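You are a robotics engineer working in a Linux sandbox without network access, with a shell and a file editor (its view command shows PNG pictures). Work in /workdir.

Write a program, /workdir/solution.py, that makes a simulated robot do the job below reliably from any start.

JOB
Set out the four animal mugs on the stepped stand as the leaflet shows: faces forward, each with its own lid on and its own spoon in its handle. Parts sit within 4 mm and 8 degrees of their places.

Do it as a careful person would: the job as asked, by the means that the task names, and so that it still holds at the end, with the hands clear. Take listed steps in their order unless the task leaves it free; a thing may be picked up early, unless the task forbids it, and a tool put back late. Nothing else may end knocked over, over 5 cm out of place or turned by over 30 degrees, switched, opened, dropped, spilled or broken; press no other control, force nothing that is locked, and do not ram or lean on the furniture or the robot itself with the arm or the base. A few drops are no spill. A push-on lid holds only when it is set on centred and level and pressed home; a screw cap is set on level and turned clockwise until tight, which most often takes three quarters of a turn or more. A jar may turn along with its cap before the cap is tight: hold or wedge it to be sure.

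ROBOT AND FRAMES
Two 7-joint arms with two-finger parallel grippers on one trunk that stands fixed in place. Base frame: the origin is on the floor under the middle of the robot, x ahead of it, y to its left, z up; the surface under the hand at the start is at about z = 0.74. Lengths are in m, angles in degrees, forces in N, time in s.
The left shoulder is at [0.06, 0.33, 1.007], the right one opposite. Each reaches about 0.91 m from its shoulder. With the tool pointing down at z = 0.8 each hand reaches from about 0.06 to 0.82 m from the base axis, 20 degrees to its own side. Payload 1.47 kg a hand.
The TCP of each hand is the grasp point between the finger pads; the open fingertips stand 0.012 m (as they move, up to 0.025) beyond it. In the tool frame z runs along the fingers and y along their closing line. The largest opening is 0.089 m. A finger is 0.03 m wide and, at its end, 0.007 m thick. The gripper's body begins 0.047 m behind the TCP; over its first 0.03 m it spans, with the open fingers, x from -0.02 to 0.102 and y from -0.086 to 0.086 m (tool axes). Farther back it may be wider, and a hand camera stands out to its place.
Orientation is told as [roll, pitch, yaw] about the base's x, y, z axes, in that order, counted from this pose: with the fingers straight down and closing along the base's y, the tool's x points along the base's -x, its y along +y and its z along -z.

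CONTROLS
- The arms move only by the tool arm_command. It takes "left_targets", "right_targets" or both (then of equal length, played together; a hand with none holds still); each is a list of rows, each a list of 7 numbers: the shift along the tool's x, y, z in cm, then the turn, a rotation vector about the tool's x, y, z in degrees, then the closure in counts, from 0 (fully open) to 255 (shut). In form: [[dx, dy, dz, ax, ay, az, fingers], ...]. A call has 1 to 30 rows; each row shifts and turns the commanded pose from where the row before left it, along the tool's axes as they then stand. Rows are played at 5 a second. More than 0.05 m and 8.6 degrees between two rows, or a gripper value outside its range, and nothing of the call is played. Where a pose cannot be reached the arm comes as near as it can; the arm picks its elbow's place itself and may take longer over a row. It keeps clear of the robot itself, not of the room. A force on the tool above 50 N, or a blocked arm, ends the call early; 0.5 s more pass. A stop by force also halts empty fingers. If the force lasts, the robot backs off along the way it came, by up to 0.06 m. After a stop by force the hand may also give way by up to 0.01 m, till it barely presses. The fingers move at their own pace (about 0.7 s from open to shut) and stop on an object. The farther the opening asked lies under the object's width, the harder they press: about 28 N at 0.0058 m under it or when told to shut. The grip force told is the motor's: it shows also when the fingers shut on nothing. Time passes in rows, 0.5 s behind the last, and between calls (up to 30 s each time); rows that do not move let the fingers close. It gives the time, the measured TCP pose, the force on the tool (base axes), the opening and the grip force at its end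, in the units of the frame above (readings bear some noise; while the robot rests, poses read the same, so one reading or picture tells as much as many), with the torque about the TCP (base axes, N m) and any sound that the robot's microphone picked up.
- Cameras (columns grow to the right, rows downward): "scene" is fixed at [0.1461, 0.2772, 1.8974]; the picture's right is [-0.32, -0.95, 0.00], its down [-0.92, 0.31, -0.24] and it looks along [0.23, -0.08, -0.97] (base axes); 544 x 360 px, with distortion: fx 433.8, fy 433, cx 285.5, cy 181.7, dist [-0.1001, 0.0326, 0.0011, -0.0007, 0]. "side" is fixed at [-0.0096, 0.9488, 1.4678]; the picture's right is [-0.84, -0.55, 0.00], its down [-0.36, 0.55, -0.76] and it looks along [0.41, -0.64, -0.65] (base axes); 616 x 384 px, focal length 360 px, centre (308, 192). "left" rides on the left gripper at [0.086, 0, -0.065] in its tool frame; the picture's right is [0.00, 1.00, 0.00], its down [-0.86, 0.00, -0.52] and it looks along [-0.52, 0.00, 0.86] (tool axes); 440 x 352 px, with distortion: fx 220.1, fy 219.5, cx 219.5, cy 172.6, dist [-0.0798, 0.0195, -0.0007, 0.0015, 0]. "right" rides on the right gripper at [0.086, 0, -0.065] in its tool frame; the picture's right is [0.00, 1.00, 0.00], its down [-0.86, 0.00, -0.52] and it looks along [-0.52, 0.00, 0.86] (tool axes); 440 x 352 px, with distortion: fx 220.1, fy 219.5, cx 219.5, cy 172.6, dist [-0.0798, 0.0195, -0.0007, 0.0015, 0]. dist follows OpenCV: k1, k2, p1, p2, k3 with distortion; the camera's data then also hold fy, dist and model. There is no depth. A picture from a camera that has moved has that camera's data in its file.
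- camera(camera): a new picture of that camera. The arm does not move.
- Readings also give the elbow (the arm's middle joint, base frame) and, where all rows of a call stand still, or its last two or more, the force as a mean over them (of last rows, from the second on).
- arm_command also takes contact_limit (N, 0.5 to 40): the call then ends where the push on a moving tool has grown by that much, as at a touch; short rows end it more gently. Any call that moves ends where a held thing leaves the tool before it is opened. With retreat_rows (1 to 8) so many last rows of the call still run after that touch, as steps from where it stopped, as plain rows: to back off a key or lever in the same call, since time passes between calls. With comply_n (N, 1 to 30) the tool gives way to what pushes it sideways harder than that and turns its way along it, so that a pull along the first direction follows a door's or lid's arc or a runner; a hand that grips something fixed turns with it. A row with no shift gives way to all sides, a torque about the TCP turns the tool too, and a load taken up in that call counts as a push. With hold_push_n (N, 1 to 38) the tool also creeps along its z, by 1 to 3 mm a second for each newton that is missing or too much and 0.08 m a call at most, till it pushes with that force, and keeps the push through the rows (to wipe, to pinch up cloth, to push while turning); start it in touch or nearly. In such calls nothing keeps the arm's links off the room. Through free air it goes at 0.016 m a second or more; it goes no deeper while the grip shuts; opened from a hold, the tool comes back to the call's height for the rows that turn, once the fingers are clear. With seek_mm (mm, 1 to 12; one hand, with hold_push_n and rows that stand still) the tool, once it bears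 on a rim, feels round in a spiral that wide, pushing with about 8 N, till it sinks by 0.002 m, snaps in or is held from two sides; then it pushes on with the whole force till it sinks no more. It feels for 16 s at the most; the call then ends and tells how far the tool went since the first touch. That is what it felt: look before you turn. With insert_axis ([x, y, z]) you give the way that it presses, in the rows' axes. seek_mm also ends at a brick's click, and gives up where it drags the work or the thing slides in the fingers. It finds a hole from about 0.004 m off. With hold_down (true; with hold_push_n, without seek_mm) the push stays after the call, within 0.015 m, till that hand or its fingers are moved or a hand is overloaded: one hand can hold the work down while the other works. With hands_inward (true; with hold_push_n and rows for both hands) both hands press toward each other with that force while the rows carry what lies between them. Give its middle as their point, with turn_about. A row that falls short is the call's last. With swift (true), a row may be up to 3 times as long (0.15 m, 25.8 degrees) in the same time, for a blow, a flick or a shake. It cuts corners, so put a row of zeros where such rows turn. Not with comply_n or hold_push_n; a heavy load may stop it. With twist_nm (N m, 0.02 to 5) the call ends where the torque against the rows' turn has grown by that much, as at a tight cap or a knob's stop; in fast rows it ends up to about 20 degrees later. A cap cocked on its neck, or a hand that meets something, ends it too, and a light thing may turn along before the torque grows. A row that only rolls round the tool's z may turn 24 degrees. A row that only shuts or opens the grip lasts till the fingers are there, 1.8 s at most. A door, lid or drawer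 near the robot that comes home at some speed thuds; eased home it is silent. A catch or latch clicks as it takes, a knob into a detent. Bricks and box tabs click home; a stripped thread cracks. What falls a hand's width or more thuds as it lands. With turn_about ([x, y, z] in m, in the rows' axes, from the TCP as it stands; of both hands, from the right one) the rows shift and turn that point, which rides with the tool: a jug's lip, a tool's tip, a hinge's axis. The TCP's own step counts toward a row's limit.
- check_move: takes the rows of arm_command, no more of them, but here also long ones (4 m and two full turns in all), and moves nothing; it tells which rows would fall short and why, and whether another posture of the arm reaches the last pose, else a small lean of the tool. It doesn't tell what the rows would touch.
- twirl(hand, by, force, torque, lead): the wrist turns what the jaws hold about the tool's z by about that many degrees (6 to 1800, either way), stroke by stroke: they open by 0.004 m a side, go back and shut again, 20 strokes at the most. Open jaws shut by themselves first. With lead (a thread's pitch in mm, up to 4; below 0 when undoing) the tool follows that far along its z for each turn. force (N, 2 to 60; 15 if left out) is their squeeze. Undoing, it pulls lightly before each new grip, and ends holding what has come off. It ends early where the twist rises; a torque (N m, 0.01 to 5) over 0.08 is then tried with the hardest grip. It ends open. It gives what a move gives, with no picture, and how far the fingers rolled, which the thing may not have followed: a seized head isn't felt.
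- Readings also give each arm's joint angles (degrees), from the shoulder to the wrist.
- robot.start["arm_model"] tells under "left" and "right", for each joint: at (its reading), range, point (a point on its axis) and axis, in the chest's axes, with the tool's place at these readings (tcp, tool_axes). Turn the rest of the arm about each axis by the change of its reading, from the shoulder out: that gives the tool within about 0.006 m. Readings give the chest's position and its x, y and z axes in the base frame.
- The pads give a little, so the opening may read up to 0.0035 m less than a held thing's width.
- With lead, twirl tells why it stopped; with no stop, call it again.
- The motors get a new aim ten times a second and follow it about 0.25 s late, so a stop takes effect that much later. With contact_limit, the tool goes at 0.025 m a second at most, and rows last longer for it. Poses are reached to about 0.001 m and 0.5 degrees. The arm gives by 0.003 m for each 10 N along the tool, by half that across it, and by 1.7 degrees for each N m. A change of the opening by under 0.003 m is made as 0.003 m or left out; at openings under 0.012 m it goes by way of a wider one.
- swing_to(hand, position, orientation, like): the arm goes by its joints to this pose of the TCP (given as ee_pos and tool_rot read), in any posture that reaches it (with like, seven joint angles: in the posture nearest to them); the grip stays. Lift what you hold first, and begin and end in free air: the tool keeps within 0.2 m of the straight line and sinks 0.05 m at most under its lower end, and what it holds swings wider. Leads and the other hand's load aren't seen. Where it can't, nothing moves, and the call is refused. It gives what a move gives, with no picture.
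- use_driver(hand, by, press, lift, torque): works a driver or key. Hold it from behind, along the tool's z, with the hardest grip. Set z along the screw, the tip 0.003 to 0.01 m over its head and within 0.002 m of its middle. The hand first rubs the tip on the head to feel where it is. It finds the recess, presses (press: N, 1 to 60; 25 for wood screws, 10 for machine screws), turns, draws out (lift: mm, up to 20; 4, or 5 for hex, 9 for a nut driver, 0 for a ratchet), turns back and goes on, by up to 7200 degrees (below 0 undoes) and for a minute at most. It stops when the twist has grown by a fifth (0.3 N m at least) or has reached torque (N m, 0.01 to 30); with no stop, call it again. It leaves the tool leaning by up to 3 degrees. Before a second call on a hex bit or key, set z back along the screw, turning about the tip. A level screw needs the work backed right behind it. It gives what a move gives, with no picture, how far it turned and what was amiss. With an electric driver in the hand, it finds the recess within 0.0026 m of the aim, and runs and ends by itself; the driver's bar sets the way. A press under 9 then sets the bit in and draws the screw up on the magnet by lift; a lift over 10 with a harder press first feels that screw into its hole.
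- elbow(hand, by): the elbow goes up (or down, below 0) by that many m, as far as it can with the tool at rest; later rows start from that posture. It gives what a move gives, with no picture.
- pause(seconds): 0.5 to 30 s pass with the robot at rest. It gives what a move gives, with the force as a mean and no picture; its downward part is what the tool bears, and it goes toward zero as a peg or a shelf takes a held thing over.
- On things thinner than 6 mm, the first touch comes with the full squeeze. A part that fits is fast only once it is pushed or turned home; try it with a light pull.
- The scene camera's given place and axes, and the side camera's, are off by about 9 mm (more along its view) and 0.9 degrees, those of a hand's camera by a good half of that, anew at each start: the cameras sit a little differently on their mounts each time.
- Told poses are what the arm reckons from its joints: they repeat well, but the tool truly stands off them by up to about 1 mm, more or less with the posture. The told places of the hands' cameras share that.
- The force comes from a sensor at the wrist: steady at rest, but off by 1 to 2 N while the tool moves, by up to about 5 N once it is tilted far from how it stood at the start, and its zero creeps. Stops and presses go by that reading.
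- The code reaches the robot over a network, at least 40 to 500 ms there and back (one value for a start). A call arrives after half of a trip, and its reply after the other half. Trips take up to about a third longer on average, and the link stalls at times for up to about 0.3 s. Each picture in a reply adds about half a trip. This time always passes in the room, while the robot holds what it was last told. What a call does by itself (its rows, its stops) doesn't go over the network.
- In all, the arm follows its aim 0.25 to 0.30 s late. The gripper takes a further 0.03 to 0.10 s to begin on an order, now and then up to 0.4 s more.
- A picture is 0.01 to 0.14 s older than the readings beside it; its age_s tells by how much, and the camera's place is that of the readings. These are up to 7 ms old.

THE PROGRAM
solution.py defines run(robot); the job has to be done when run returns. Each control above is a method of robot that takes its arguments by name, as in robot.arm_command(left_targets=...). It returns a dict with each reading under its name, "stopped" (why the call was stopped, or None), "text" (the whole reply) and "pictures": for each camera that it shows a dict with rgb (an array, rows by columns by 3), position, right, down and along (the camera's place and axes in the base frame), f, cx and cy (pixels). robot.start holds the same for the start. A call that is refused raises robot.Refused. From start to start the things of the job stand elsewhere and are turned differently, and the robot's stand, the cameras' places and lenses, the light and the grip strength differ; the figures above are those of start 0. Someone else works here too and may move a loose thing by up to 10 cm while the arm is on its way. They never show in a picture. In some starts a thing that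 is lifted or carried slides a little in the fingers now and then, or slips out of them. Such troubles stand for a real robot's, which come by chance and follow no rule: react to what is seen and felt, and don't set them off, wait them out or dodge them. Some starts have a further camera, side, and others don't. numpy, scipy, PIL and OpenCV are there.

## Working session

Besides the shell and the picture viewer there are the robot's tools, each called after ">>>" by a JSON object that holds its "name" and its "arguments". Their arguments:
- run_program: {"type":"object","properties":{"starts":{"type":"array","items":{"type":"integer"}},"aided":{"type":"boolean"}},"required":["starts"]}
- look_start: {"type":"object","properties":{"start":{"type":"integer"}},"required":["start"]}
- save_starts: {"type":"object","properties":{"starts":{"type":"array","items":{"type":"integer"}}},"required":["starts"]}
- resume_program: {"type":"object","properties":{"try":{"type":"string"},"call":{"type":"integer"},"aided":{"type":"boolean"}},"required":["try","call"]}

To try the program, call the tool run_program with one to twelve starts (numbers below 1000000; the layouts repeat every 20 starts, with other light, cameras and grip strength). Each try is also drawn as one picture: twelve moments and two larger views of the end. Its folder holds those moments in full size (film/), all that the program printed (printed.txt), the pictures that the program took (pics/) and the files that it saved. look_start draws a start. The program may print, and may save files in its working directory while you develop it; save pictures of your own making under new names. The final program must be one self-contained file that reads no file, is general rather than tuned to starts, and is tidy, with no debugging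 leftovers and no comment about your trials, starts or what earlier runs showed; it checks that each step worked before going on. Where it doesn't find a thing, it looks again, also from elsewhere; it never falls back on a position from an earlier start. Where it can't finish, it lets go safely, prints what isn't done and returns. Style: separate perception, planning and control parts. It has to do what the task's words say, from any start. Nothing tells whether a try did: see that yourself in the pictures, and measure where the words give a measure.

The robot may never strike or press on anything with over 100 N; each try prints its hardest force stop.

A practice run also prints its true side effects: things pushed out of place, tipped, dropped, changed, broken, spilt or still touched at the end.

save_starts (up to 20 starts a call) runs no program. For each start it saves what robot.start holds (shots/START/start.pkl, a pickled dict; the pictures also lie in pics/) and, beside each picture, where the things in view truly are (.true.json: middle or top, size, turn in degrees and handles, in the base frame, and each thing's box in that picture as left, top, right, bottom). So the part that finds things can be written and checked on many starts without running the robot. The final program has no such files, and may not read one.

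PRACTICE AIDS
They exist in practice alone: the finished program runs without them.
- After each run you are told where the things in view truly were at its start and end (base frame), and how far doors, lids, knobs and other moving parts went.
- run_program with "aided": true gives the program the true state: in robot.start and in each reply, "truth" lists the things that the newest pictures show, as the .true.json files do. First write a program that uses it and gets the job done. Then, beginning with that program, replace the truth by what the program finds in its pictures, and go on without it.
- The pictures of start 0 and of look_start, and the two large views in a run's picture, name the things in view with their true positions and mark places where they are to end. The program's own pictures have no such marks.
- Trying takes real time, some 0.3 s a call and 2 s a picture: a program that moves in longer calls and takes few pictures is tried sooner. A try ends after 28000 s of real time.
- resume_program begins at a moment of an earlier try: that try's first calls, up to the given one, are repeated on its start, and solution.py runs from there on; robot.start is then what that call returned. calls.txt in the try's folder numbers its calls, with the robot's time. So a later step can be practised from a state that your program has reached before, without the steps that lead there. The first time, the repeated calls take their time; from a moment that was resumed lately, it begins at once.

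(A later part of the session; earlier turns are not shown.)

```bash
cd /workdir; cat src/a_geometry.py
```

```text
"""Set out four animal mugs, with their lids and spoons, on the stepped stand.

Parts: geometry (poses, shapes, the display), perception (models fitted to the
hand cameras' pictures), planning (reach, clearance, grasps), control (the
hands) and the job that ties them together. Units are metres and radians.
"""
import collections
import contextlib
import functools
import itertools
from dataclasses import dataclass, field

import cv2
import numpy as np
from scipy.ndimage import gaussian_filter1d
from scipy.optimize import linear_sum_assignment
from scipy.spatial import ConvexHull
from scipy.spatial.transform import Rotation

# =============================================================================
# Geometry
# =============================================================================

DEG = np.pi / 180
UP = np.array([0.0, 0.0, 1.0])


def shift(x=0.0, y=0.0, z=0.0):
    pose = np.eye(4)
    pose[:3, 3] = x, y, z
    return pose


def turn(x=0.0, y=0.0, z=0.0):
    """The pose that turns by the given rotation vector."""
    pose = np.eye(4)
    pose[:3, :3] = cv2.Rodrigues(np.array([x, y, z], float))[0]
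    return pose


def upright(x, y, z, yaw):
    return shift(x, y, z) @ turn(z=yaw)


def nudge(step):
    """The pose of a six-vector: shift, then rotation vector."""
    return shift(*step[:3]) @ turn(*step[3:])


def inverse(pose):
    return np.linalg.inv(pose)


def carry(pose, points):
    """Points given in the frame of a pose (or of a stack of poses), in its parent frame."""
    return points @ np.swapaxes(pose[..., :3, :3], -1, -2) + (
        pose[..., None, :3, 3] if np.ndim(points) > 1 else pose[..., :3, 3])


def rotvec_of(pose):
    return Rotation.from_matrix(pose[..., :3, :3]).as_rotvec()


def yaw_of(pose):
    return np.arctan2(pose[1, 0] - pose[0, 1], pose[0, 0] + pose[1, 1])


def tilt_of(pose):
    return np.arccos(np.clip(pose[2, 2], -1, 1))


def apart(a, b):
    """Distance and angle between two poses."""
    between = inverse(a) @ b
    return np.linalg.norm(between[:3, 3]), np.linalg.norm(rotvec_of(between))


def level_error(goal, pose, arm=0.0):
    """How far a pose is off a goal sideways, at its origin or at the end of an arm along its x."""
    points = np.array([[0, 0, 0], [arm, 0, 0]])
    return np.linalg.norm((carry(inverse(goal) @ pose, points) - points)[:, :2], axis=1).max()


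def blend(a, b, fractions):
    """Poses on the straight way from a to b."""
    axis = rotvec_of(inverse(a) @ b)
    return np.array([shift(*(f * (b - a)[:3, 3])) @ a @ turn(*(f * axis)) for f in fractions])


def wrap(angle):
    return (angle + np.pi) % (2 * np.pi) - np.pi


def unit(vectors):
    return vectors / np.maximum(np.linalg.norm(vectors, axis=-1, keepdims=True), 1e-12)


def grid(*axes):
    return np.stack(np.meshgrid(*axes, indexing="ij"), -1).reshape(-1, len(axes))


def circle(x, y, z, radius, count):
    angles = np.arange(count) * 2 * np.pi / count
    return np.c_[x + radius * np.cos(angles), y + radius * np.sin(angles), np.full(count, z)]


# A part's frame has its origin under its middle, x to the viewer's right (where
# the handle is) and its face toward -y. The stand's frame is laid out alike.
TABLE = 0.74
PART_KINDS = ("mug", "lid", "spoon")
ANIMALS = ("frog", "bunny", "koala", "fox")  # in the leaflet's order: upper step first
LOW_STEP, HIGH_STEP = 0.024, 0.062
RINGS = {"bunny": (-0.095, 0.060, HIGH_STEP), "frog": (0.060, 0.060, HIGH_STEP),
         "fox": (-0.095, -0.055, LOW_STEP), "koala": (0.060, -0.055, LOW_STEP)}
RING_RADII = (0.036, 0.0425)
STAND_HALF, RISER = (0.1498, 0.1148), 0.0052  # the riser is where the upper step begins
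STEP_EDGES = (0.0225, 0.0606)  # the heights at which the steps' bevelled edges show
MUG_HEIGHT, MUG_RADIUS, MUG_BORE = 0.072, 0.037, 0.033
TUBE_X, TUBE_TOP, TUBE_RADIUS, TUBE_BORE = 0.064, 0.068, 0.0085, 0.0042
LID_RADIUS, LID_EDGE, LID_SEAT = 0.039, 0.0107, 0.065
KNOB_RADIUS, KNOB_TOP = 0.0085, 0.037
SPOON_LENGTH, SPOON_SEAT, SPOON_LEAN = 0.110, 0.020, 1.7 * DEG  # it leans so in the block
SOCKET_FLOOR, SOCKET_TOP, SOCKETS = 0.008, 0.036, (-0.078, -0.026, 0.026, 0.078)
LEAFLET_SIZE, LEAFLET_LEAN = (0.42, 0.305), 29.8 * DEG
CARTON_SIZE = (0.26, 0.17, 0.12)
NEAT = 0.5  # the share of the allowed error up to which a part is left as it is

# While a part lies on its side, a thing of another kind stands in for it. That thing's frame is level, with y from
# the part's foot to its top. FALLEN gives the part's own kind, and its pose in that frame.
SPOON_LAID = shift(0, -SPOON_LENGTH / 2, 0.0035) @ turn(x=-90 * DEG)
MUG_LAID = shift(0, -MUG_HEIGHT / 2, MUG_RADIUS) @ turn(x=-90 * DEG)
MUG_ROLL = np.arcsin((MUG_RADIUS - TUBE_RADIUS) / TUBE_X)  # it rolls until it rests on its handle
FALLEN = {"lying spoon": ("spoon", SPOON_LAID), "face-up mug": ("mug", MUG_LAID @ turn(z=MUG_ROLL)),
          "face-down mug": ("mug", MUG_LAID @ turn(z=np.pi - MUG_ROLL))}


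def slab(x, y, z, rounding=0.0, frame=np.eye(4)):
    """A solid over the given spans whose upright edges are rounded."""
    spans = np.array([x, y, z], float)
    return frame @ shift(*spans.mean(1)), np.diff(spans)[:, 0] / 2, rounding


def drum(radius, z, x=0.0):
    return slab((x - radius, x + radius), (-radius, radius), z, radius)


SOLIDS = {
    "mug": [drum(MUG_RADIUS, (0, MUG_HEIGHT)),
            slab((0.03, TUBE_X + TUBE_RADIUS), (-TUBE_RADIUS, TUBE_RADIUS), (0.01, TUBE_TOP), 0.008)],
    "lid": [drum(LID_RADIUS, (0.006, 0.015)), drum(KNOB_RADIUS, (0, KNOB_TOP)),
            slab((0.02, 0.04), (-0.005, 0.005), (0.012, 0.042), 0.004),
            slab((-0.04, -0.02), (-0.005, 0.005), (0.012, 0.042), 0.004)],
    "spoon": [drum(0.0035, (0, 0.08)), slab((-0.012, 0.012), (-0.004, 0.004), (0.075, SPOON_LENGTH))],
    "stand": [slab((-0.15, 0.15), (-0.115, 0.115), (0, LOW_STEP)),
              slab((-0.15, 0.15), (0.005, 0.115), (0, HIGH_STEP))],
    "block": [slab((-0.105, 0.105), (-0.028, 0.028), (0, 0.014)),
              slab((-0.09, 0.09), (-0.012, 0.012), (0, SOCKET_TOP), 0.012)],
    "leaflet": [slab((-0.215, 0.215), (-0.005, 0.2), (0, LEAFLET_SIZE[1]), 0, turn(x=-LEAFLET_LEAN))],
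    "carton": [slab((-0.135, 0.135), (0, CARTON_SIZE[1]), (0, CARTON_SIZE[2]))],
    "arm base": [drum(0.075, (-0.27, -0.06)), drum(0.12, (-0.06, 0.3))],
}
SOLIDS.update({kind: [(laid @ frame, half, rounding) for frame, half, rounding in SOLIDS[sort]]
               for kind, (sort, laid) in FALLEN.items()})


def clearance(points, things, table=True):
    """For each set of points (the last but one axis), its distance from the things and the table."""
    gap = np.minimum(points[..., 2] - TABLE if table else np.ones(points.shape[:-1]), 0.06)
    for thing in things:
        for frame, half, rounding in SOLIDS[thing.kind]:
            pose = thing.pose @ frame
            near = ((points - pose[:3, 3]) ** 2).sum(-1) < (np.linalg.norm(half) + 0.06) ** 2
            over = np.abs((points[near] - pose[:3, 3]) @ pose[:3, :3]) - half
            flat = over[:, :2] + rounding
            flat = np.linalg.norm(np.maximum(flat, 0), axis=1) + np.minimum(flat.max(1), 0) - rounding
            both = np.c_[flat, over[:, 2]]
            gap[near] = np.minimum(gap[near], np.linalg.norm(np.maximum(both, 0), axis=1)
                                   + np.minimum(both.max(1), 0))
    return gap.min(-1)


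@dataclass(eq=False)
class Thing:
    kind: str
    animal: str = None
    pose: np.ndarray = None  # None while its place is unknown

    @property
    def sort(self):
        """Its kind, whether it stands or lies."""
        return FALLEN[self.kind][0] if self.kind in FALLEN else self.kind

    def __str__(self):
        return f"{self.animal} {self.kind}" if self.animal else self.kind


class World:
    """What is known of the things on the table."""

    def __init__(self, shoulders):
        self.shoulders = np.array(shoulders)
        self.parts = [Thing(kind, animal) for kind in PART_KINDS for animal in ANIMALS]
        self.stand, self.block = Thing("stand"), Thing("block")
        self.leaflet, self.carton = Thing("leaflet"), Thing("carton")
        self.things = self.parts + [self.stand, self.block, self.leaflet, self.carton]
        self.things += [Thing(kind, animal) for kind in FALLEN for animal in ANIMALS]
        self.things += [Thing("arm base", pose=shift(*shoulder)) for shoulder in shoulders]

    def part(self, kind, animal):
        return next(t for t in self.things if (t.kind, t.animal) == (kind, animal))

    def known(self, without=()):
        return [t for t in self.things if t.pose is not None and t not in without]

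    def missing(self):
        """The things whose place is unknown. A part's is known if it stands or lies somewhere."""
        found = {(t.sort, t.animal) for t in self.known()}
        return [t for t in self.things if (t.sort, t.animal) not in found]

    def stand_in(self, part):
        """The thing that stands in for a part that has fallen over."""
        return next(t for t in self.known() if (t.sort, t.animal) == (part.kind, part.animal))

    def base_of(self, part):
        """The thing that a part is set on."""
        return self.stand if part.kind == "mug" else self.part("mug", part.animal)

    def goal_of(self, part):
        seat = {"mug": RINGS[part.animal], "lid": (0, 0, LID_SEAT), "spoon": (TUBE_X, 0, SPOON_SEAT)}
        return self.base_of(part).pose @ shift(*seat[part.kind])

    def misfit(self, part):
        """How far a part is from its place, as a share of what is allowed; a mug's handle counts too."""
        if part.pose is None or self.base_of(part).pose is None:
            return np.inf
        goal = self.goal_of(part)
        off = np.hypot(level_error(goal, part.pose, TUBE_X * (part.kind == "mug")), (part.pose - goal)[2, 3])
        return max(off / 0.004, abs(yaw_of(inverse(goal) @ part.pose)) / (8 * DEG))

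    def support(self, part, pose):
        """The thing on or in which a part at a pose rests; None for the table."""
        for thing in self.known([part]):
            if thing.kind in ("mug", "block", "stand") and thing.kind != part.kind and clearance(
                    pose[None, :3, 3], [thing], table=False) < 0.006:
                return thing
        return None

    def on_display(self, thing):
        """Whether a thing rests on the stand, or on a mug that does."""
        holder = self.support(thing, thing.pose) if thing.animal else None
        return holder is not None and (holder is self.stand or self.on_display(holder))

    def riders(self, thing):
        return [p for p in self.parts if p.pose is not None and self.support(p, p.pose) is thing]

    def empty_handles(self):
        """The poses that a spoon would have in the handles that hold none."""
        return [mug.pose @ shift(TUBE_X, 0, SPOON_SEAT) for mug in self.known()
                if mug.kind == "mug" and all(rider.kind != "spoon" for rider in self.riders(mug))]

    def empty_sockets(self):
        """The poses that a spoon would have in the block's sockets that hold none."""
        seats = [self.block.pose @ shift(x, 0, SOCKET_FLOOR) for x in SOCKETS if self.block.pose is not None]
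        return [seat for seat in seats if all(apart(seat, spoon.pose)[0] > 0.02 for spoon in self.riders(self.block))]

    def move(self, thing, pose):
        """Corrects the pose of a thing, together with what rests on it."""
        for rider in self.riders(thing):
            self.move(rider, pose @ inverse(thing.pose) @ rider.pose)
        thing.pose = pose


class Setback(Exception):
    """A step did not work out; the job looks again and makes a new plan."""


class Refusal(Setback):
    """The robot refused a move, so nothing moved."""


class Astray(Setback):
    """A thing does not seem to be where it was believed to be; it is to be sought near there, or near a pose."""

    def __init__(self, thing, near=None):
        super().__init__(f"the {thing} is not where it was")
        self.thing, self.spot = thing, (thing.pose if near is None else near)[:2, 3]


# The hand. FINGERS_DOWN is the tool's orientation at roll, pitch and yaw zero.
FINGERS_DOWN = np.diag([-1.0, 1.0, -1.0, 1.0])
CAMERA_TILT = 31.1 * DEG
CAMERA_ON_TOOL = shift(0.086, 0, -0.065) @ turn(y=-CAMERA_TILT) @ turn(z=90 * DEG)
WIDE_OPEN = 0.0889
ARM_REACH = 0.8  # over the table, from a shoulder


def tip_reach(opening):
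    """How far the fingertips stand beyond the TCP; they swing out as they close."""
    return np.sqrt(0.055 ** 2 - (0.035465 - (WIDE_OPEN - opening) / 2) ** 2) - 0.030039


# A finger's cross-section: outward from its pad and along the tool from its tip.
FINGER_OUTLINE = [(0, 0), (0.007, 0), (0, -0.012), (0.008, -0.012), (0, -0.024), (0.011, -0.024), (0, -0.037),
                  (0.014, -0.035), (0.023, -0.043), (0.032, -0.051), (0.042, -0.059), (0.042, -0.075),
                  (0.016, -0.055)]


def finger_points(opening, side, section=FINGER_OUTLINE):
    return np.array([(x, side * (opening / 2 + y), tip_reach(opening) + z)
                     for y, z in section for x in (-0.015, -0.005, 0.005, 0.015)])
```

```bash
cd /workdir; cat src/c_planning.py; cat pv.py; cat ed.py; cat build.sh
```

```text
# =============================================================================
# Planning
# =============================================================================

class Arm:
    """Kinematics of one arm, solved with the upper arm's roll held at zero."""

    def __init__(self, model, chest):
        self.zero = np.radians(model["at"])
        self.limits = np.radians(model["range"]) + np.array([6, -6]) * DEG
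        self.limits[3, 0] = 32 * DEG  # the elbow stays bent, so that short moves stay precise
        self.points = np.array(model["point"]) + chest
        self.axes = unit(np.array(model["axis"], float))
        self.cross = np.array([np.cross(np.eye(3), axis) for axis in self.axes])
        self.tool = shift(*(np.array(model["tcp"]) + chest))
        self.tool[:3, :3] = Rotation.from_matrix(np.array(model["tool_axes"]).T).as_matrix()
        self.shoulder = self.points[0]
        self.sense = np.sign(self.axes[0, 2])

    def forward(self, joints):
        """Tool poses, and each joint's point and axis, for rows of joint angles."""
        moved = np.tile(np.eye(4), (len(joints), 1, 1))
        points, axes = [], []
        for j, (point, axis, cross) in enumerate(zip(self.points, self.axes, self.cross)):
            points.append(carry(moved, point))
            axes.append(moved[:, :3, :3] @ axis)
            angle = (joints[:, j] - self.zero[j])[:, None, None]
            step = np.tile(np.eye(4), (len(joints), 1, 1))
            step[:, :3, :3] += np.sin(angle) * cross + (1 - np.cos(angle)) * (cross @ cross)
            step[:, :3, 3] = point - step[:, :3, :3] @ point
            moved = moved @ step
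        return moved @ self.tool, np.stack(points, 1), np.stack(axes, 1)

    def solve(self, poses, seed=None):
        """Joint angles for a stack of tool poses, and which of them are within reach."""
        joints = np.zeros((len(poses), 7))
        if seed is None:
            wrist = carry(poses, np.array([0, 0, -0.247])) - self.shoulder
            bearing = np.arctan2(wrist[:, 1], wrist[:, 0])
            yaw = np.arctan2(-poses[:, 0, 1], poses[:, 1, 1])
            joints[:] = 0, 0.2, 0, 1.9, 0, 1.1, 0
            joints[:, 0] = self.sense * bearing
            joints[:, 6] = self.sense * wrap(np.pi - yaw + bearing)
        else:
            joints[:] = seed
        miss = np.ones(len(poses))
        busy = np.arange(len(poses))
        for _ in range(25):
            tool, points, axes = self.forward(joints[busy])
            error = np.c_[poses[busy, :3, 3] - tool[:, :3, 3],
                          0.3 * rotvec_of(poses[busy] @ inverse(tool))]
            miss[busy] = np.linalg.norm(error, axis=1)
            rates = np.concatenate([np.cross(axes, tool[:, None, :3, 3] - points), 0.3 * axes], 2)
            rates[:, 2] = 0
            normal = rates.transpose(0, 2, 1) @ rates + 1e-4 * np.eye(6)
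            step = (rates @ np.linalg.solve(normal, error[..., None]))[..., 0]
            joints[busy] += step / np.maximum(1, np.abs(step).max(1, keepdims=True) / 0.4)
            busy = busy[miss[busy] > 1e-4]
            if not len(busy):
                break
        if seed is None:
            joints[:, 6] = wrap(joints[:, 6])
        return joints, (miss < 5e-4) & self.allows(joints)

    def allows(self, joints):
        within = ((joints > self.limits[:, 0]) & (joints < self.limits[:, 1])).all(1)
        unfolded = (joints[:, 3] < 166 * DEG) & (joints[:, 5] > 8 * DEG) & (np.abs(joints[:, 4]) < 95 * DEG)
        return within & unfolded


def hand_points(opening):
    """Points on the hand in the tool frame: the fingers and the bulk behind them."""
    fingers = [finger_points(opening, side) for side in (-1, 1)]
    palm = grid((-0.03, 0, 0.03), (-0.04, -0.02, 0, 0.02, 0.04), (-0.06,))
    camera = grid((0.045, 0.064, 0.083, 0.102), (-0.024, -0.008, 0.008, 0.024), (-0.047, -0.09))
    wrist = [circle(0, 0, z, 0.055, 10) for z in (-0.09, -0.12, -0.16, -0.2, -0.25)]
    return np.vstack([*fingers, palm, camera, *wrist])


def solid_points(kind):
    """Points on the outside of a part, in its frame."""
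    points = []
    for frame, half, rounding in SOLIDS[kind]:
        around = circle(0, 0, 0, 1, 16 if half[0] > 0.02 else 8)
        around[:, :2] = np.sign(np.round(around[:, :2], 6)) * (half[:2] - rounding) + around[:, :2] * rounding
        levels = np.linspace(-half[2], half[2], 2 + int(half[2] / 0.012))
        points += [carry(frame, around + z * UP) for z in levels]
    return np.vstack(points)


@dataclass(frozen=True)
class Handling:
    """How a kind of part is handled."""
    width: float  # between the pads
    opening: float  # of the fingers on the way in and out
    draw: float  # straight way up that frees the fingers from it, or it from its holder
    insert: float  # straight way down into its seat
    stand_off: float  # above the grasp, where the hand looks before it goes in
    hover: float  # above the goal, where it looks before it sets the part down


HANDLING = {"mug": Handling(0.073, WIDE_OPEN, 0.04, 0.012, 0.08, 0.03),
            "lid": Handling(0.017, 0.040, 0.03, 0.014, 0.07, 0.045),
            "spoon": Handling(0.0063, 0.028, 0.038, 0.057, 0.06, 0.078),
            "lying spoon": Handling(0.0063, 0.031, 0.055, 0.038, 0.08, 0.05),
            **dict.fromkeys(("face-up mug", "face-down mug"), Handling(0.074, WIDE_OPEN, 0.06, 0.015, 0.1, 0.04))}


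@dataclass(eq=False)
class Grasp:
    tool: np.ndarray  # the tool's pose in the part's frame
    cost: float


def grasps_of(kind):
    """The ways to take a part: a spot on it is brought to a spot on the pads. The angles are in degrees."""
    def grasp(spot, yaw, lean, pad, cost):
        tool = shift(*spot) @ turn(z=yaw * DEG) @ turn(y=lean * DEG) @ FINGERS_DOWN @ shift(*-np.array(pad))
        return Grasp(tool, cost + abs(lean) / 12)

    tip = tip_reach(HANDLING[kind].width)
    leans = (0, -12, 12, -24, 24, -36, 36)
    if kind == "mug":
        return [grasp(0.060 * UP, yaw + side, lean, (0, 0, 0), 0.5 * (side == 0) + abs(yaw) / 60)
                for yaw in range(-50, 51, 10) for side in (180, 0) for lean in leans]
    if kind == "lid":
        return [grasp(0.030 * UP, yaw + side, lean, (lean / 6000, 0, tip - 0.008), abs(yaw) / 12)
                for yaw in (0, -12, 12) for side in (180, 0) for lean in leans]
    if kind == "spoon":
        hiding = 6  # from this lean on, the fingers hide ever more of the stem from the camera
        return [grasp(0.095 * UP, side, lean, (0, 0, tip - 0.012), 0.3 * (side == 180) + max(0, lean / hiding - 1))
                for side in (180, 0) for lean in leans + (-6, 6, -18, 18, -30, 30, -44, 44)]
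    # To stand a lying part up, the hand leans toward its top, and grips with the pads' lowest corners.
    if kind == "lying spoon":
        return [grasp((0, y, 0.0033), 90 * side, lean * side, (-0.0135 * side * (lean > 0), 0, tip - 0.0018), -lean / 12)
                for side in (1, -1) for y, lean in ((0, 0), (-0.02, 0), (-0.04, 0), (0.01, 24), (0.01, 36), (0.01, 45))]
    return [grasp((0, y, MUG_RADIUS), 90 * side, lean * side, (-0.005 * side * np.sign(lean), 0, tip - 0.009), 0)
            for side in (1, -1) for y, lean in ((-0.01, -20), (-0.01, 0), (0, 0), (0.007, 34), (0.007, 45), (0.007, 56))]


@dataclass
class Transfer:
    side: str
    grasp: Grasp
    goal: np.ndarray
    cost: float


def look_pose(target, yaw, elevation, distance, pitch=0.0):
    """The tool pose whose camera sees the target along yaw and down by elevation; pitch lifts the fingers."""
    camera = turn(z=yaw) @ turn(y=elevation + CAMERA_TILT - 90 * DEG) @ FINGERS_DOWN @ CAMERA_ON_TOOL
    camera[:3, 3] = target
    return camera @ shift(z=-distance) @ turn(x=-pitch) @ inverse(CAMERA_ON_TOOL)


def tool_pose(x, y, z, yaw, lean=0):
    """A tool pose with the fingers down or leaning toward the camera; the angles are in degrees."""
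    return upright(x, y, z, yaw * DEG) @ turn(y=lean * DEG) @ FINGERS_DOWN


# Where each hand waits while the other works, and from where it overlooks the table, high above all on it.
PARKING = {"left": tool_pose(0.22, 0.68, 1.13, 200), "right": tool_pose(0.22, -0.66, 1.13, 150)}
OVERVIEWS = {
    "right": [tool_pose(0.30, -0.08, 1.18, 0, 3), tool_pose(0.42, 0.05, 1.18, -90, 6),
              tool_pose(0.55, -0.22, 1.2, 180, 26), tool_pose(0.50, 0.02, 1.2, 180, 26)],
    "left": [tool_pose(0.30, 0.26, 1.18, 20, 3), tool_pose(0.30, 0.58, 1.18, 5, 3),
             tool_pose(0.55, 0.64, 1.2, 180, 26), tool_pose(0.55, 0.40, 1.2, 180, 26),
             tool_pose(0.50, 0.15, 1.2, 180, 26), tool_pose(0.42, -0.05, 1.18, 130, 26)],
}


@dataclass
class Sight:
    """A wish for a view; see look_pose. `slack` is the play in yaw, and the subject does not count as in the way."""
    target: np.ndarray
    yaw: float
    elevation: float
    distance: float
    pitch: float = 0.0
    slack: float = 40 * DEG
    subject: tuple = None


class Planner:
    TRAVEL_GAP = 0.022
    GRASP_GAP = 0.003

    def __init__(self, world, arms):
        self.world, self.arms = world, arms

    def rate(self, side, part, grasps, pose, rise):
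        """What each grasp costs with the part at a pose and up to `rise` above it; inf if it is no good."""
        arm = self.arms[side]
        tools = pose @ np.array([g.tool for g in grasps])
        low, good = arm.solve(tools)
        high, reached = arm.solve(shift(z=rise) @ tools, low)
        good &= reached
        cost = np.full(len(grasps), np.inf)
        if good.any():
            handling, others = HANDLING[part.kind], self.world.known([part])
            gap, lowest = 1.0, 0.005 * (part.kind == "lying spoon")  # the fingers all but touch what it lies on
            for opening, heights in ((handling.opening, np.linspace(lowest, rise, 3)), (handling.width, (lowest,))):
                for z in heights:
                    gap = np.minimum(gap, clearance(carry(shift(z=z) @ tools[good], hand_points(opening)), others))
            stretch = np.maximum(0, 1 - np.minimum(low, high)[good, 3] / (62 * DEG))
            wound = np.maximum(0, np.abs(low[good, 6]) / (150 * DEG) - 1)
            cramped = np.maximum(0, 1 - gap / 0.015)
            cost[good] = np.where(gap > self.GRASP_GAP, 6 * stretch + 15 * wound + 5 * cramped ** 2, np.inf)
        return cost

    def rate_pick(self, side, part, grasps, pose):
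        return self.rate(side, part, grasps, pose, self.draw_of(part.kind, pose))

    def rate_place(self, side, part, grasps, pose):
        return self.rate(side, part, grasps, pose, max(HANDLING[part.kind].insert, HANDLING[part.kind].draw))

    @staticmethod
    def draw_of(kind, pose):
        """How far a part is lifted straight up; a spoon sits deeper in a handle than in the block."""
        seated = kind == "spoon" and pose[2, 3] > TABLE + LOW_STEP
        return HANDLING[kind].insert if seated else HANDLING[kind].draw

    def above(self, side, tool, least, wish):
        """A pose `wish` above the tool's; at the arm's limit, one that is lower or nearer the shoulder."""
        arm = self.arms[side]
        inward = unit((arm.shoulder - tool[:3, 3]) * (1, 1, 0))
        steps = grid(np.linspace(max(wish, least), least, 4), (0, 0.25, 0.5, -0.25))
        poses = np.array([shift(*(z * UP + k * (z - least) * inward)) @ tool for z, k in steps])
        good = arm.solve(poses)[1]
        return poses[np.argmax(good)] if good.any() else poses[-1]

    def transfer(self, part, goals, handicaps):
        """The best way to bring a part to one of the goals, or else to a spot from where that can be done."""
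        grasps = grasps_of(part.kind)
        own = np.array([g.cost for g in grasps])
        picks = {s: own + self.rate_pick(s, part, grasps, part.pose) for s in self.arms}
        places = {s: np.array([self.rate_place(s, part, grasps, goal) for goal in goals]) for s in self.arms}
        options = [Transfer(s, grasps[np.argmin(costs)], goal, costs.min() + handicaps[s])
                   for s in self.arms for goal, costs in zip(goals, picks[s] + places[s])]
        best = min(options, key=lambda option: option.cost)
        if not np.isfinite(best.cost):
            best = self.relay(part, grasps, picks, {s: own + places[s].min(0) for s in self.arms}) or best
        if not np.isfinite(best.cost):
            raise Setback(f"no way to bring the {part} to its place")
        return best

    def free_spots(self, part):
        """Spots where a part can wait: empty handles for a spoon, else room amid the things on the table."""
        others = self.world.known([part])
        if part.kind == "spoon":
            return np.array([seat[:3, 3] for seat in self.world.empty_handles()]).reshape(-1, 3)
        corners = np.array([t.pose[:2, 3] for t in self.world.known() if t.kind != "arm base"], np.float32)
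        outline = cv2.convexHull(corners)
        spots = grid(*(np.arange(lo, hi, 0.03) for lo, hi in zip(corners.min(0), corners.max(0))), [TABLE])
        spots = spots[[cv2.pointPolygonTest(outline, (float(x), float(y)), False) > 0 for x, y, _ in spots]]
        room = np.vstack([circle(0, 0, z, r, 12) for z in (0.012, 0.06) for r in (0.015, 0.045)])
        return spots[clearance(spots[:, None] + room, others, table=False) > 0.03]

    def resting_poses(self, part, sides):
        """Level poses at a few free spots that the given arms reach with ease."""
        spots = self.free_spots(part)
        strain = sum(np.abs(np.linalg.norm((spots - self.arms[s].shoulder)[:, :2], axis=1) - 0.45) for s in sides)
        easiest = spots[np.argsort(strain)[:12]]
        return [upright(*spot, yaw * DEG) for spot in easiest[::1 + len(easiest) // 5] for yaw in range(0, 360, 60)]

    def relay(self, part, grasps, picks, places):
        """A transfer to a spot on the table from where one of the arms can finish."""
        options = []
        for first, second in itertools.product(self.arms, repeat=2):
            ins = [i for i in np.argsort(picks[first])[:4] if np.isfinite(picks[first][i])]
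            outs = [i for i in np.argsort(places[second])[:4] if np.isfinite(places[second][i])]
            for pose in self.resting_poses(part, (first, second)) if ins and outs else []:
                down = picks[first][ins] + self.rate_place(first, part, [grasps[i] for i in ins], pose)
                on = places[second][outs] + self.rate_pick(second, part, [grasps[i] for i in outs], pose)
                options.append(Transfer(first, grasps[ins[np.argmin(down)]], pose, down.min() + on.min()))
        return min(options, key=lambda option: option.cost, default=None)

    def viewpoints(self, sight, handicaps):
        """Arms and free poses with a clear sight of the target, the most like the wish first."""
        changes = grid(np.linspace(-sight.slack, sight.slack, 9), np.array([0, 10, 20, 30, -10]) * DEG,
                       (0, 0.04, 0.09, 0.15))
        poses = np.array([look_pose(sight.target, sight.yaw + a, sight.elevation + e, sight.distance + d, sight.pitch)
                          for a, e, d in changes])
        good = clearance(carry(poses, hand_points(WIDE_OPEN)), self.world.known()) > 0.028
        costs = np.abs(changes) @ (1, 1.5, 6)
        if sight.subject is not None:
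            eyes = (poses @ CAMERA_ON_TOOL)[:, None, None, :3, 3]
            ends = np.vstack([circle(*sight.target, 0.03, 6), sight.target])[:, None]
            lines = ends + (eyes - ends) * np.linspace(0.05, 0.8, 30)[:, None]
            blocked = (clearance(lines, self.world.known(sight.subject), table=False) < 0.002).mean(1)
            good &= blocked < 0.5
            costs += 4 * blocked
        options = [(costs[i] + handicap / 5, side, poses[i]) for side, handicap in handicaps.items()
                   for i in np.flatnonzero(good & self.arms[side].solve(poses)[1])]
        return [option[1:] for option in sorted(options, key=lambda option: option[0])]

    def route(self, side, start, joints, goal, points, without=(), stride=70 * DEG):
        """A low, clear way: straight up, swings by the joints of up to a stride each, straight down to the goal.

        Returns the tool poses at its corners, each with the joints that it is swung to
        or None for a straight move.
        """
        arm, things = self.arms[side], self.world.known(without)
        goal_joints, reached = arm.solve(goal[None])
        if not reached[0]:
            raise Setback(f"the {side} arm cannot reach that pose")

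        def gap_of(poses):
            return clearance(carry(poses, points), things).min()

        def exits(pose, seed):
            """Poses above a pose, to or from which a straight move is clear."""
            inward = unit((arm.shoulder - pose[:3, 3]) * (1, 1, 0))
            steps = grid((0, 0.02, 0.04, 0.06, 0.09, 0.12, 0.16, 0.2, 0.25, 0.3), (0, 0.3, -0.3))
            poses = np.array([shift(*(z * (UP + k * inward))) @ pose for z, k in steps])
            solved, good = arm.solve(poses, seed)
            least = min(gap_of(pose[None]) - 0.001, 0.012)
            found = {}
            for (z, _), via, angles in zip(steps[good], poses[good], solved[good]):
                if z not in found and gap_of(blend(pose, via, np.linspace(0, 1, 2 + int(z / 0.02)))) > least:
                    found[z] = z, via, angles
            return list(found.values()) or [(0.0, pose, seed)]

        def swing(a, b):
            count = 3 + int(np.abs((b - a) * (1, 1, 1, 1, 0.4, 0.4, 0.25)).max() / 0.035)
            return arm.forward(np.linspace(a, b, count))[0]

        best = None
        pairs = itertools.product(exits(start, joints), exits(goal, goal_joints[0]))
        for out, into in sorted(pairs, key=lambda pair: pair[0][0] + pair[1][0]):
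            gap = gap_of(swing(out[2], into[2]))
            if best is None or gap > best[0]:
                best = gap, [out, into]
            if gap > self.TRAVEL_GAP:
                break
        gap, (out, into) = best
        stops = [out[2], into[2]]
        if gap < self.TRAVEL_GAP:
            for lean, bend in ((-15, 115), (-35, 125)):
                between = (out[2] + into[2]) / 2
                between[1:6] = np.array([lean, 0, bend, 0, 180 + lean - bend]) * DEG
                detour = min(gap_of(swing(out[2], between)), gap_of(swing(between, into[2])))
                if detour > gap:
                    gap, stops = detour, [out[2], between, into[2]]
        if gap < 0.008:
            raise Setback(f"no clear way for the {side} hand")
        corners = [(out[1], None)] if out[0] else []
        for a, b in zip(stops, stops[1:]):
            legs = np.linspace(a, b, 2 + int(np.abs((b - a) * (1, 1, 1, 1, 0.5, 0.5, 0.5)).max() / stride))[1:]
            corners += zip(arm.forward(legs)[0], legs)
        corners[-1] = into[1], into[2]
        return corners + ([(goal, None)] if into[0] else [])
from data import *
import sys,time,os
exe('src/a_geometry.py','src/b_perception.py','src/c_planning.py','truthworld.py')
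import __main__ as M
globals().update({k:v for k,v in M.__dict__.items() if not k.startswith('__')})
def mkview(e,cams): 
    r=e['read']; side=e['side']; pose=M.shift(*r[side+'_ee_pos']); pose[:3,:3]=M.Rotation.from_euler('xyz',r[side+'_tool_rot'],degrees=True).as_matrix()
    v=M.View(cams[e['side']],e['pic'],pose@M.FINGERS_DOWN,r[side+'_grip_width']); v.e=e; v.tool=pose@M.FINGERS_DOWN; return v
def tworld(e):
    w=M.World([[.06,.33,1.007],[.06,-.33,1.007]]); P=M.truth_poses(e['truth'].values())
    for t in w.things: t.pose=P.get((t.kind,t.animal))
    return w
def draw(v,things,others=(),scale=3,crop=None,gain=1.2,mask=True,spacing=2.5):
    rgb=v.rgb*gain
    if mask: rgb=rgb+(1-v.free[...,None])*np.array([0,0,50])
    im=cv2.resize(rgb.clip(0,255).astype(np.uint8)[:,:,::-1],None,fx=scale,fy=scale,interpolation=cv2.INTER_CUBIC)
    for t in things:
        P,n=M.outline(v,t,others,spacing)
        if len(P):
            for u in v.project(M.carry(t.pose,P)): cv2.circle(im,(int(round((u[0]+.5)*scale-.5)),int(round((u[1]+.5)*scale-.5))),1 if scale>2 else 0,(255,255,0),-1)
    if crop is not None:
        c,h=crop; c=v.project(c); c=np.clip(np.round(c),h,np.array(v.rgb.shape[1::-1])-h).astype(int); im=im[(c[1]-h)*scale:(c[1]+h)*scale,(c[0]-h)*scale:(c[0]+h)*scale]
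    return np.ascontiguousarray(im)
def six(T): return np.r_[1000*T[:3,3],np.degrees(M.rotvec_of(T))]
def cams_of(d):
    m=pickle.load(open('mounts.pkl','rb'))[d]; cams={}
    for s,(mount,wood) in m.items():
        c=cams[s]=M.Camera(); c.mount=mount; c.wood=wood; c.calibrated=True
    return cams
def part_of(w,e): a,k=e['tag'].split('_')[:2]; return w.part(k,a)
def run_dir(s): return sorted(glob.glob(f'runs/*_start{s}'))[-1]
_LL={}
def entry(s,i):
    d=run_dir(s) if not isinstance(s,str) else s
    if d not in _LL: _LL.clear(); _LL[d]=pickle.load(open(d+'/log.pkl','rb'))[1]
    e=dict(_LL[d][i]); e['pic']=dict(e['pic']); e['pic']['rgb']=cv2.imdecode(e['pic']['rgb'],1); e['i']=i; e['final_mounts']=_LL[d][-1]['mounts']; return e
def view_of(e):
    cams={}
    for s,(m,w,c) in e['final_mounts'].items():
        k=cams[s]=M.Camera(); k.mount=m; k.wood=w; k.calibrated=True
    return mkview(e,cams)
def bworld(e):
    w=M.World([[.06,.33,1.007],[.06,-.33,1.007]])
    for t in w.things: t.pose=e['belief'].get((t.kind,t.animal))
    return w
def tagpart(w,e): a,k=e['tag'].split(':')[0].split('_'); return w.part(k,a)
def sub(path, old, new):
    path={'A':'src/a_geometry.py','B':'src/b_perception.py','C':'src/c_planning.py','D':'src/d_control.py','E':'src/e_job.py'}.get(path,path)
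    s=open('/workdir/'+path).read()
    assert s.count(old)==1, (path, old, s.count(old))
    open('/workdir/'+path,'w').write(s.replace(old,new))
def between(path,a,b):
    path={'A':'src/a_geometry.py','B':'src/b_perception.py','C':'src/c_planning.py','D':'src/d_control.py','E':'src/e_job.py'}.get(path,path)
    s=open('/workdir/'+path).read(); i=s.index(a); return s[i:s.index(b,i+1)] if b else s[i:]
#!/bin/bash
cd /workdir
cat src/a_geometry.py src/b_perception.py src/c_planning.py src/d_control.py src/e_job.py > final.py
if [ "$1" = final ]; then cp final.py solution.py; else cat final.py truthworld.py dev_wrap.py $2 > solution.py; fi
python -m py_compile solution.py && wc -l solution.py
```

```bash
cd /workdir; cat dev_wrap.py; ls -d runs/027*; grep -n "" runs/027*start344/dev.txt | sed -n 1,60p | cut -c1-220
```

```text
# ---------------- development logging (not part of the final program) ----------------
import pickle, sys, time, traceback, builtins
np.set_printoptions(precision=1,suppress=True,linewidth=200)
_out=open('dev.txt','w')
def log(*a): builtins.print(*a,file=_out,flush=True)
def print(*a): builtins.print(*a); log('PRINT',*a)
def _six(T): return np.r_[1000*T[:3,3],np.degrees(rotvec_of(T))]
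def _stack():
    f=sys._getframe(2); names=[]; part=None
    while f:
        n=f.f_code.co_name
        if n in('overlook','comb','survey','find_again','study_lid','study_spoon','review','reach_for','watch','set_down','put_back','move','set_out','verify','lift'): names.append(n)
        if n=='set_out': part=f.f_locals.get('part')
        f=f.f_back
    return (str(part).replace(' ','_')+':' if part else '')+'/'.join(n for n in names[::-1] if n!='set_out')
class Rec:
    def __init__(s,robot):
        s.robot=robot; s.start=robot.start; s.Refused=robot.Refused; s.log=[]; s.truth={}; s.last=robot.start; s.n=0; s.note(robot.start); s.job=None; s.fresh=[]
    def note(s,r):
        for t in r.get('truth',[]) or []: s.truth[t['name']]=t
    def __getattr__(s,name):
        def f(**k):
            try: r=getattr(s.robot,name)(**k)
            except s.Refused as e: s.n+=1; log('  REFUSED',s.n,_stack(),str(e)[:150]); raise
            s.n+=1; s.note(r)
            if name=='camera':
                pic=dict(r['pictures'][k['camera']]); pic['rgb']=cv2.imencode('.png',pic['rgb'])[1]; s.fresh=[t['name'] for t in r.get('truth',[]) or []]
                s.log.append(dict(tag=_stack(),side=k['camera'],pic=pic,truth=dict(s.truth),fresh=s.fresh,call=s.n,read={a:b for a,b in s.last.items() if a not in('pictures','text','truth','arm_model')},
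                    aim=s.job.rig.hands[k['camera']].aim,belief={(t.kind,t.animal):t.pose for t in s.job.world.things},mounts={a:(c.mount,c.wood,c.calibrated) for a,c in s.job.rig.perception.cameras.items()}))
            else:
                s.last=r
                if r['stopped'] and not ('as much as was asked' in r['stopped'] and 'set_down' in _stack()): log('  STOP',s.n,_stack(),r['stopped'][:200])
            return r
        return f
    def err(s,thing):
        if thing.kind=='lying spoon' and thing.pose is not None:
            ts=[t for n,t in s.truth.items() if NAMES.get(n)==('spoon',thing.animal)]
            return f"dc{1000*(carry(thing.pose@SPOON_LAID,np.array([0,0,.055]))-ts[0]['centre'])} yaw{yaw_of(thing.pose)/DEG:.0f}/{ts[0]['yaw']} tilt{ts[0]['tilt']}" if ts else ''
        if thing.kind in FALLEN and thing.pose is not None:
            ts=[t for n,t in s.truth.items() if NAMES.get(n)==('mug',thing.animal)]
            return f"dc{1000*(carry(thing.pose@FALLEN[thing.kind][1],np.array([.0175,0,.036]))-ts[0]['centre'])} dh{1000*(carry(thing.pose@FALLEN[thing.kind][1],np.array([.064,0,.039]))-ts[0]['handles'][0])} tilt{ts[0]['tilt']}" if ts else ''
        ts=[t for n,t in s.truth.items() if NAMES.get(n)==(thing.kind,thing.animal)]
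        if not ts or thing.pose is None: return ''
        P=thing.pose
        if thing.kind=='spoon': P=P@shift(z=.055); P=upright(P[0,3],P[1,3],P[2,3]-.055,yaw_of(P))
        e=_six(inverse(truth_pose(ts[0]))@P); return f"err{e[[0,1,2,5]]}"+(f" TILT{ts[0]['tilt']}" if ts[0]['tilt']>2 else '')+('' if ts[0]['name'] in s.fresh else ' (old)')
R=None
def _wrap(cls,name,after):
    orig=getattr(cls,name)
    def f(self,*a,**k):
        pre=[x.pose if isinstance(x,Thing) else None for x in a]
        try: r=orig(self,*a,**k)
        except Setback as e:
            if name in('move','study','survey'): log(f'  SETBACK {name} n{R.n} p{len(R.log)-1}:',e)
            raise
        after(self,r,pre,*a,**k); return r
    setattr(cls,name,f)
_m=[0]
def _refine(self,r,pre,*a,**k): _m[0]=r
_wrap(Perception,'refine',_refine)
def _at(): return f'n{R.n} p{len(R.log)-1}'
_wrap(Perception,'measure',lambda s,r,pre,views,t,doubts=None: log(f"  {_at()} measure {t} {'ok' if r else 'FAIL'} m{_m[0]:.2f} d{_six(inverse(pre[1])@t.pose)[[0,1,5]]} {R.err(t)}"))
_wrap(Perception,'measure_nudge',lambda s,r,pre,view,t,sp: log(f"  {_at()} nudge {t} d{_six(inverse(pre[1])@t.pose)[[0,1,5]]} misfit{s.world.misfit(t):.2f} {R.err(t)}"))
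_wrap(Perception,'measure_mouth',lambda s,r,pre,view,t: log(f"  {_at()} base {t} d{_six(inverse(pre[1])@t.pose)[[0,1,5]]} {R.err(t)}"))
_wrap(Perception,'belies',lambda s,r,pre,view,t: r and log(f'  {_at()} BELIES {t} FAIL m{s.match([view],t,0.003):.2f} {R.err(t)}'))
def _shows(s,r,pre,views,t):
    if views and sys._getframe(2).f_code.co_name not in('measure','<genexpr>','find_spoons','choose') or 'review' in _stack(): log(f"  {_at()} shows {t} {'ok' if r else 'FAIL'} m{s.match(views,t,0.003):.2f}"+(f" g{glaze_share(views,t,s.world.known()):.2f}" if t.animal else '')+f" {R.err(t)}"+(' review' if 'review' in _stack() else ''))
_wrap(Perception,'shows',_shows)
_ms=mark_strengths
def mark_strengths(*a):
    r=_ms(*a); log(f"  {_at()} marks {a[1]}",[round(float(x),2) for x in r]); return r
_choose=Perception.choose
def _choose2(s,views,t,peaks,*a,**k):
    r=_choose(s,views,t,peaks,*a,**k); log(f"  {_at()} choose {t}",sorted([round(float(p[0]),2) for p in peaks])[::-1][:3],f"m{s.match(best_views(views,t,5),t):.2f}" if r else 'none'); return r
Perception.choose=_choose2
_wrap(Perception,'measure_held',lambda s,r,pre,view,t,tool: log(f"  {_at()} held {t} m{s.match([view],t):.2f} d{_six(inverse(pre[1])@t.pose)} togoal{_six(inverse(s.world.goal_of(t))@t.pose) if t.kind in PART_KINDS else ''} {R.err(t)}"))
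_wrap(Perception,'find_missing',lambda s,r,pre,views,around=None: log(f"  {_at()} find_missing({len(views)}) still missing:",[str(t) for t in s.world.missing() if t.kind not in FALLEN]))
_wrap(Planner,'transfer',lambda s,r,pre,part,goal,h: log(f"{part} {r.side} grasp{np.round(Rotation.from_matrix((r.grasp.tool@FINGERS_DOWN)[:3,:3]).as_euler('xyz',degrees=True))} cost{r.cost:.1f}"+('' if any(r.goal is g for g in goal) else ' RELAY'),'t',R.last['t']))
def _survey(s,r,pre):
    log('survey',_at(),'glare',{k:round(float(v),2) for k,v in s.rig.glare.items()},[_six(c.mount) for c in s.perception.cameras.values()])
    log('   ',' | '.join(f"{t} {R.err(t).replace(' (old)','')}" for t in s.world.things if R.err(t)))
_wrap(Scout,'survey',_survey)
_wrap(Scout,'study',lambda *a: None)
_wrap(Scout,'find_again',lambda s,r,pre,t,spot: log(f"  {_at()} FIND_AGAIN {t}",('NOT FOUND' if t in s.world.missing() else 'OTHER WAY UP') if t.pose is None else f"d{_six(inverse(pre[0])@t.pose)} {R.err(t)}"))
_wrap(Handler,'move',lambda s,r,pre,t,goal: log(f"  {_at()} placed {t}"+(f" togoal{_six(inverse(s.world.goal_of(t))@t.pose)[[0,1,2,5]]}" if t.kind in PART_KINDS else '')))
_wrap(Rig,'look_at',lambda s,r,pre,*a: r or log(f'  {_at()} NOVIEW',_stack()))
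_init=Job.__init__
def _init2(self,robot): _init(self,robot); robot.job=self
Job.__init__=_init2
_run=run
_jr=Job.run
def _jr2(self):
    try: _jr(self)
    except Exception: log(traceback.format_exc()); raise
Job.run=_jr2
def run(robot):
    global R
    R=Rec(robot); t0=time.process_time()
    try: _run(R)
    except Exception: print(traceback.format_exc())
    log('end',_at(),'t',R.last['t'],'cpu',round(time.process_time()-t0))
    if R.truth:
        P=truth_poses(R.truth.values()); w=World([])
        for t in w.things: t.pose=P.get((t.kind,t.animal))
        log('TRUE',' | '.join(f"{t} {_six(inverse(w.goal_of(t))@t.pose)[[0,1,2,5]]}" for t in w.parts))
    pickle.dump((robot.start,R.log),open('log.pkl','wb'))
runs/027_start343
runs/027_start344
runs/027_start345
runs/027_start347
runs/027_start348
runs/027_start349
runs/027_start351
runs/027_start352
runs/027_start354
runs/027_start355
runs/027_start356
runs/027_start357
1:  n40 p9 choose leaflet [0.85, 0.7] m0.85
2:  n40 p9 choose carton [0.98, 0.76] m0.43
3:  n40 p9 choose frog lid [0.92, 0.43, 0.3] m0.44
4:  n40 p9 choose bunny lid [0.96, 0.37, 0.26] m0.53
5:  n40 p9 choose fox lid [0.69, 0.35, 0.21] m0.44
6:  n40 p9 choose koala lid [0.99, 0.41, 0.33] m0.47
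7:  n40 p9 choose frog mug [1.15, 0.75, 0.68] m0.47
8:  n40 p9 choose bunny mug [1.24, 0.58, 0.58] m0.52
9:  n40 p9 choose fox mug [0.79, 0.57, 0.55] m0.54
10:  n40 p9 choose koala mug [0.99, 0.76, 0.72] m0.48
11:  n40 p9 choose block [0.67, 0.4, 0.37] m0.20
12:  n40 p9 find_missing(10) still missing: []
13:  n69 p17 shows frog mug ok m0.47 g0.82 err[ 0.9  0.6 -0.   0. ]
14:  n69 p17 shows bunny mug ok m0.57 g0.79 err[-0.5  0.1  0.   1.1]
15:  n69 p17 shows koala mug ok m0.48 g0.50 err[ 0.   1.3 -0.   0.5]
16:  n69 p17 shows fox mug ok m0.56 g0.54 err[ 1.1 -0.8 -0.  -0.5]
17:  n69 p17 shows frog lid ok m0.50 g0.94 err[  0.4  -0.2  -0.  179.6]
18:  n69 p17 shows bunny lid ok m0.60 g0.97 err[ 0.   0.9 -0.  -1.5]
19:  n69 p17 shows koala lid ok m0.55 g0.94 err[  0.8   0.3  -0.  179.8]
20:  n69 p17 shows fox lid ok m0.54 g0.73 err[  0.2   0.4  -0.  179.5]
21:  n69 p17 measure block ok m0.43 d[-0.6 -1.  -0.2] err[ 1.1 -0.7 -0.  -0.4]
22:  n69 p17 find_missing(18) still missing: []
23:survey n69 p17 glare {'left': 0.0, 'right': 0.0} [array([ 7.3,  2.7, -1. , -0.4,  0.2, -0.3]), array([ 2.6,  1.4,  3.7,  0.3,  0.5, -0.1])]
24:    frog mug err[ 0.9  0.6 -0.   0. ] | bunny mug err[-0.5  0.1  0.   1.1] | koala mug err[ 0.   1.3 -0.   0.5] | fox mug err[ 1.1 -0.8 -0.  -0.5] | frog lid err[  0.4  -0.2  -0.  179.6] | bunny lid err[ 0.   0.9 -0. 
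25:frog mug left grasp[  0.   0. 180.] cost1.0 t 137.9
26:  n75 p18 measure frog mug ok m0.57 d[-0.9 -0.  -0.5] err[ 0.   0.6 -0.  -0.5]
27:  n78 p19 measure frog mug ok m0.71 d[-0.6 -0.1  0.1] err[-0.6  0.5  0.  -0.4]
28:  n84 p20 held frog mug m0.59 d[-1.9  0.3 -4.5  0.2  2.9 -0.2] togoal[-2.6  0.5 25.2  0.2  3.  -0.2] err[-1.6 -0.   4.2  0.3] TILT3
29:  n84 p20 measure stand ok m0.77 d[-0.4 -0.3  0. ] err[ 0.5  0.7  0.  -0.5]
30:  n88 p21 held frog mug m0.65 d[ 0.1  0.5 -0.2  0.1  0.   0. ] togoal[ 0.5 -0.   0.4  0.4 -0.  -0.3] err[0.1 1.1 0.4 0.2]
31:  n92 p22 measure stand ok m0.74 d[0.  0.4 0. ] err[ 0.6  1.2  0.  -0.5]
32:  n92 p22 measure frog mug ok m0.60 d[ 0.2  0.  -0.1] err[0.3 0.1 0.  0.2]
33:  n92 p22 placed frog mug togoal[ 0.7 -0.4 -0.  -0.3]
34:bunny mug left grasp[   0.    0. -160.] cost0.3 t 176.6
35:  n95 p23 measure bunny mug ok m0.68 d[ 0.5 -0.6 -0.6] err[-0.1 -0.5  0.   0.5]
36:  n98 p24 measure bunny mug ok m0.62 d[-0.1 -0.4 -0.1] err[-0.1 -0.9  0.   0.4]
37:  n105 p25 held bunny mug m0.07 d[-0.  0.  0.  0. -0. -0.] togoal[-0.1 -0.2 30.2  0.1 -0.2  0.1] err[ 4.6  2.2 27.2  1.6]
38:  n105 p25 measure stand ok m0.77 d[-0.4 -0.5 -0. ] err[ 0.2  0.7  0.  -0.5]
39:  n112 p26 held bunny mug m-0.01 d[-0. -0.  0.  0.  0.  0.] togoal[-160.7 -200.4  -31.3   -0.     0.2  -36.2] err[-12.6 -18.   36.7  22.3] TILT58
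40:  STOP 115 bunny_mug:move/put_back stopped in row 2 (left hand): the force on the tool changed by as much as was asked; the commanded pose now lies on the row's line, as far along as the tool got
41:  SETBACK move n119 p26: the bunny mug is not where it was
42:  n128 p28 measure bunny mug FAIL m0.06 d[ 0.  0. -0.] err[-81.4  32.   37.   48.4] TILT91
43:  n128 p28 choose bunny mug [0.72, 0.69, 0.62] none
44:  n128 p28 find_missing(2) still missing: ['bunny mug']
45:  n128 p28 choose bunny face-up mug [1.24, 1.05, 1.05] m0.34
46:  n128 p28 choose bunny face-down mug [1.2, 1.09, 1.05] m0.43
47:  n128 p28 FIND_AGAIN bunny mug OTHER WAY UP
48:  n135 p30 measure bunny face-down mug ok m0.49 d[-0.5 -0.9  0.5] dc[-1.7  0.1  3.2] dh[-7.5 -2.5 11.5] tilt91
49:bunny face-down mug left grasp[  0. -34. -90.] cost4.0 t 246.9
50:  n138 p31 measure bunny face-down mug ok m0.55 d[0.2 0.1 0.1] dc[-1.6  0.1  3.2] dh[-7.3 -2.5 11.5] tilt91
51:  n141 p32 measure bunny face-down mug ok m0.59 d[-0.7 -0.6 -1.1] dc[-2.3 -0.2  3.2] dh[-8.  -2.  11.5] tilt91
52:  n149 p33 held bunny face-down mug m0.52 d[ 2.1  0.8 -1.   2.  -0.3  3.7] togoal dc[-0.8  2.7 -1.1] dh[ 0.7 12.6 -5.1] tilt2
53:  n153 p34 held bunny face-down mug m0.52 d[-0.4 -0.7  0.9 -2.  -0.9 -2.3] togoal dc[-0.   3.5 -0.4] dh[ 1.4 12.6 -2.4] tilt3
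54:  n157 p35 measure bunny mug ok m0.70 d[  0.6   2.4 -11.9] err[-0.5  0.3  0.   0.1]
55:  n161 p36 measure bunny mug ok m0.67 d[0.1 0.  0.1] err[-0.4  0.4  0.   0.2]
56:  n161 p36 placed bunny face-down mug
57:bunny mug left grasp[  0.   0. 180.] cost0.5 t 284.7
58:  n164 p37 measure bunny mug ok m0.66 d[ 0.1 -0.5  0.1] err[-0.3 -0.2  0.   0.2]
59:  n167 p38 measure bunny mug ok m0.58 d[-0.   0.3 -0.1] err[-0.3  0.1  0.   0.1]
60:  n173 p39 held bunny mug m0.60 d[ 0.2 -0.6  0.2  0.2  0.1  0. ] togoal[ 0.5 -0.9 30.2  0.2  0.2  0. ] err[-0.1  0.2  0.2 -0.5]
```

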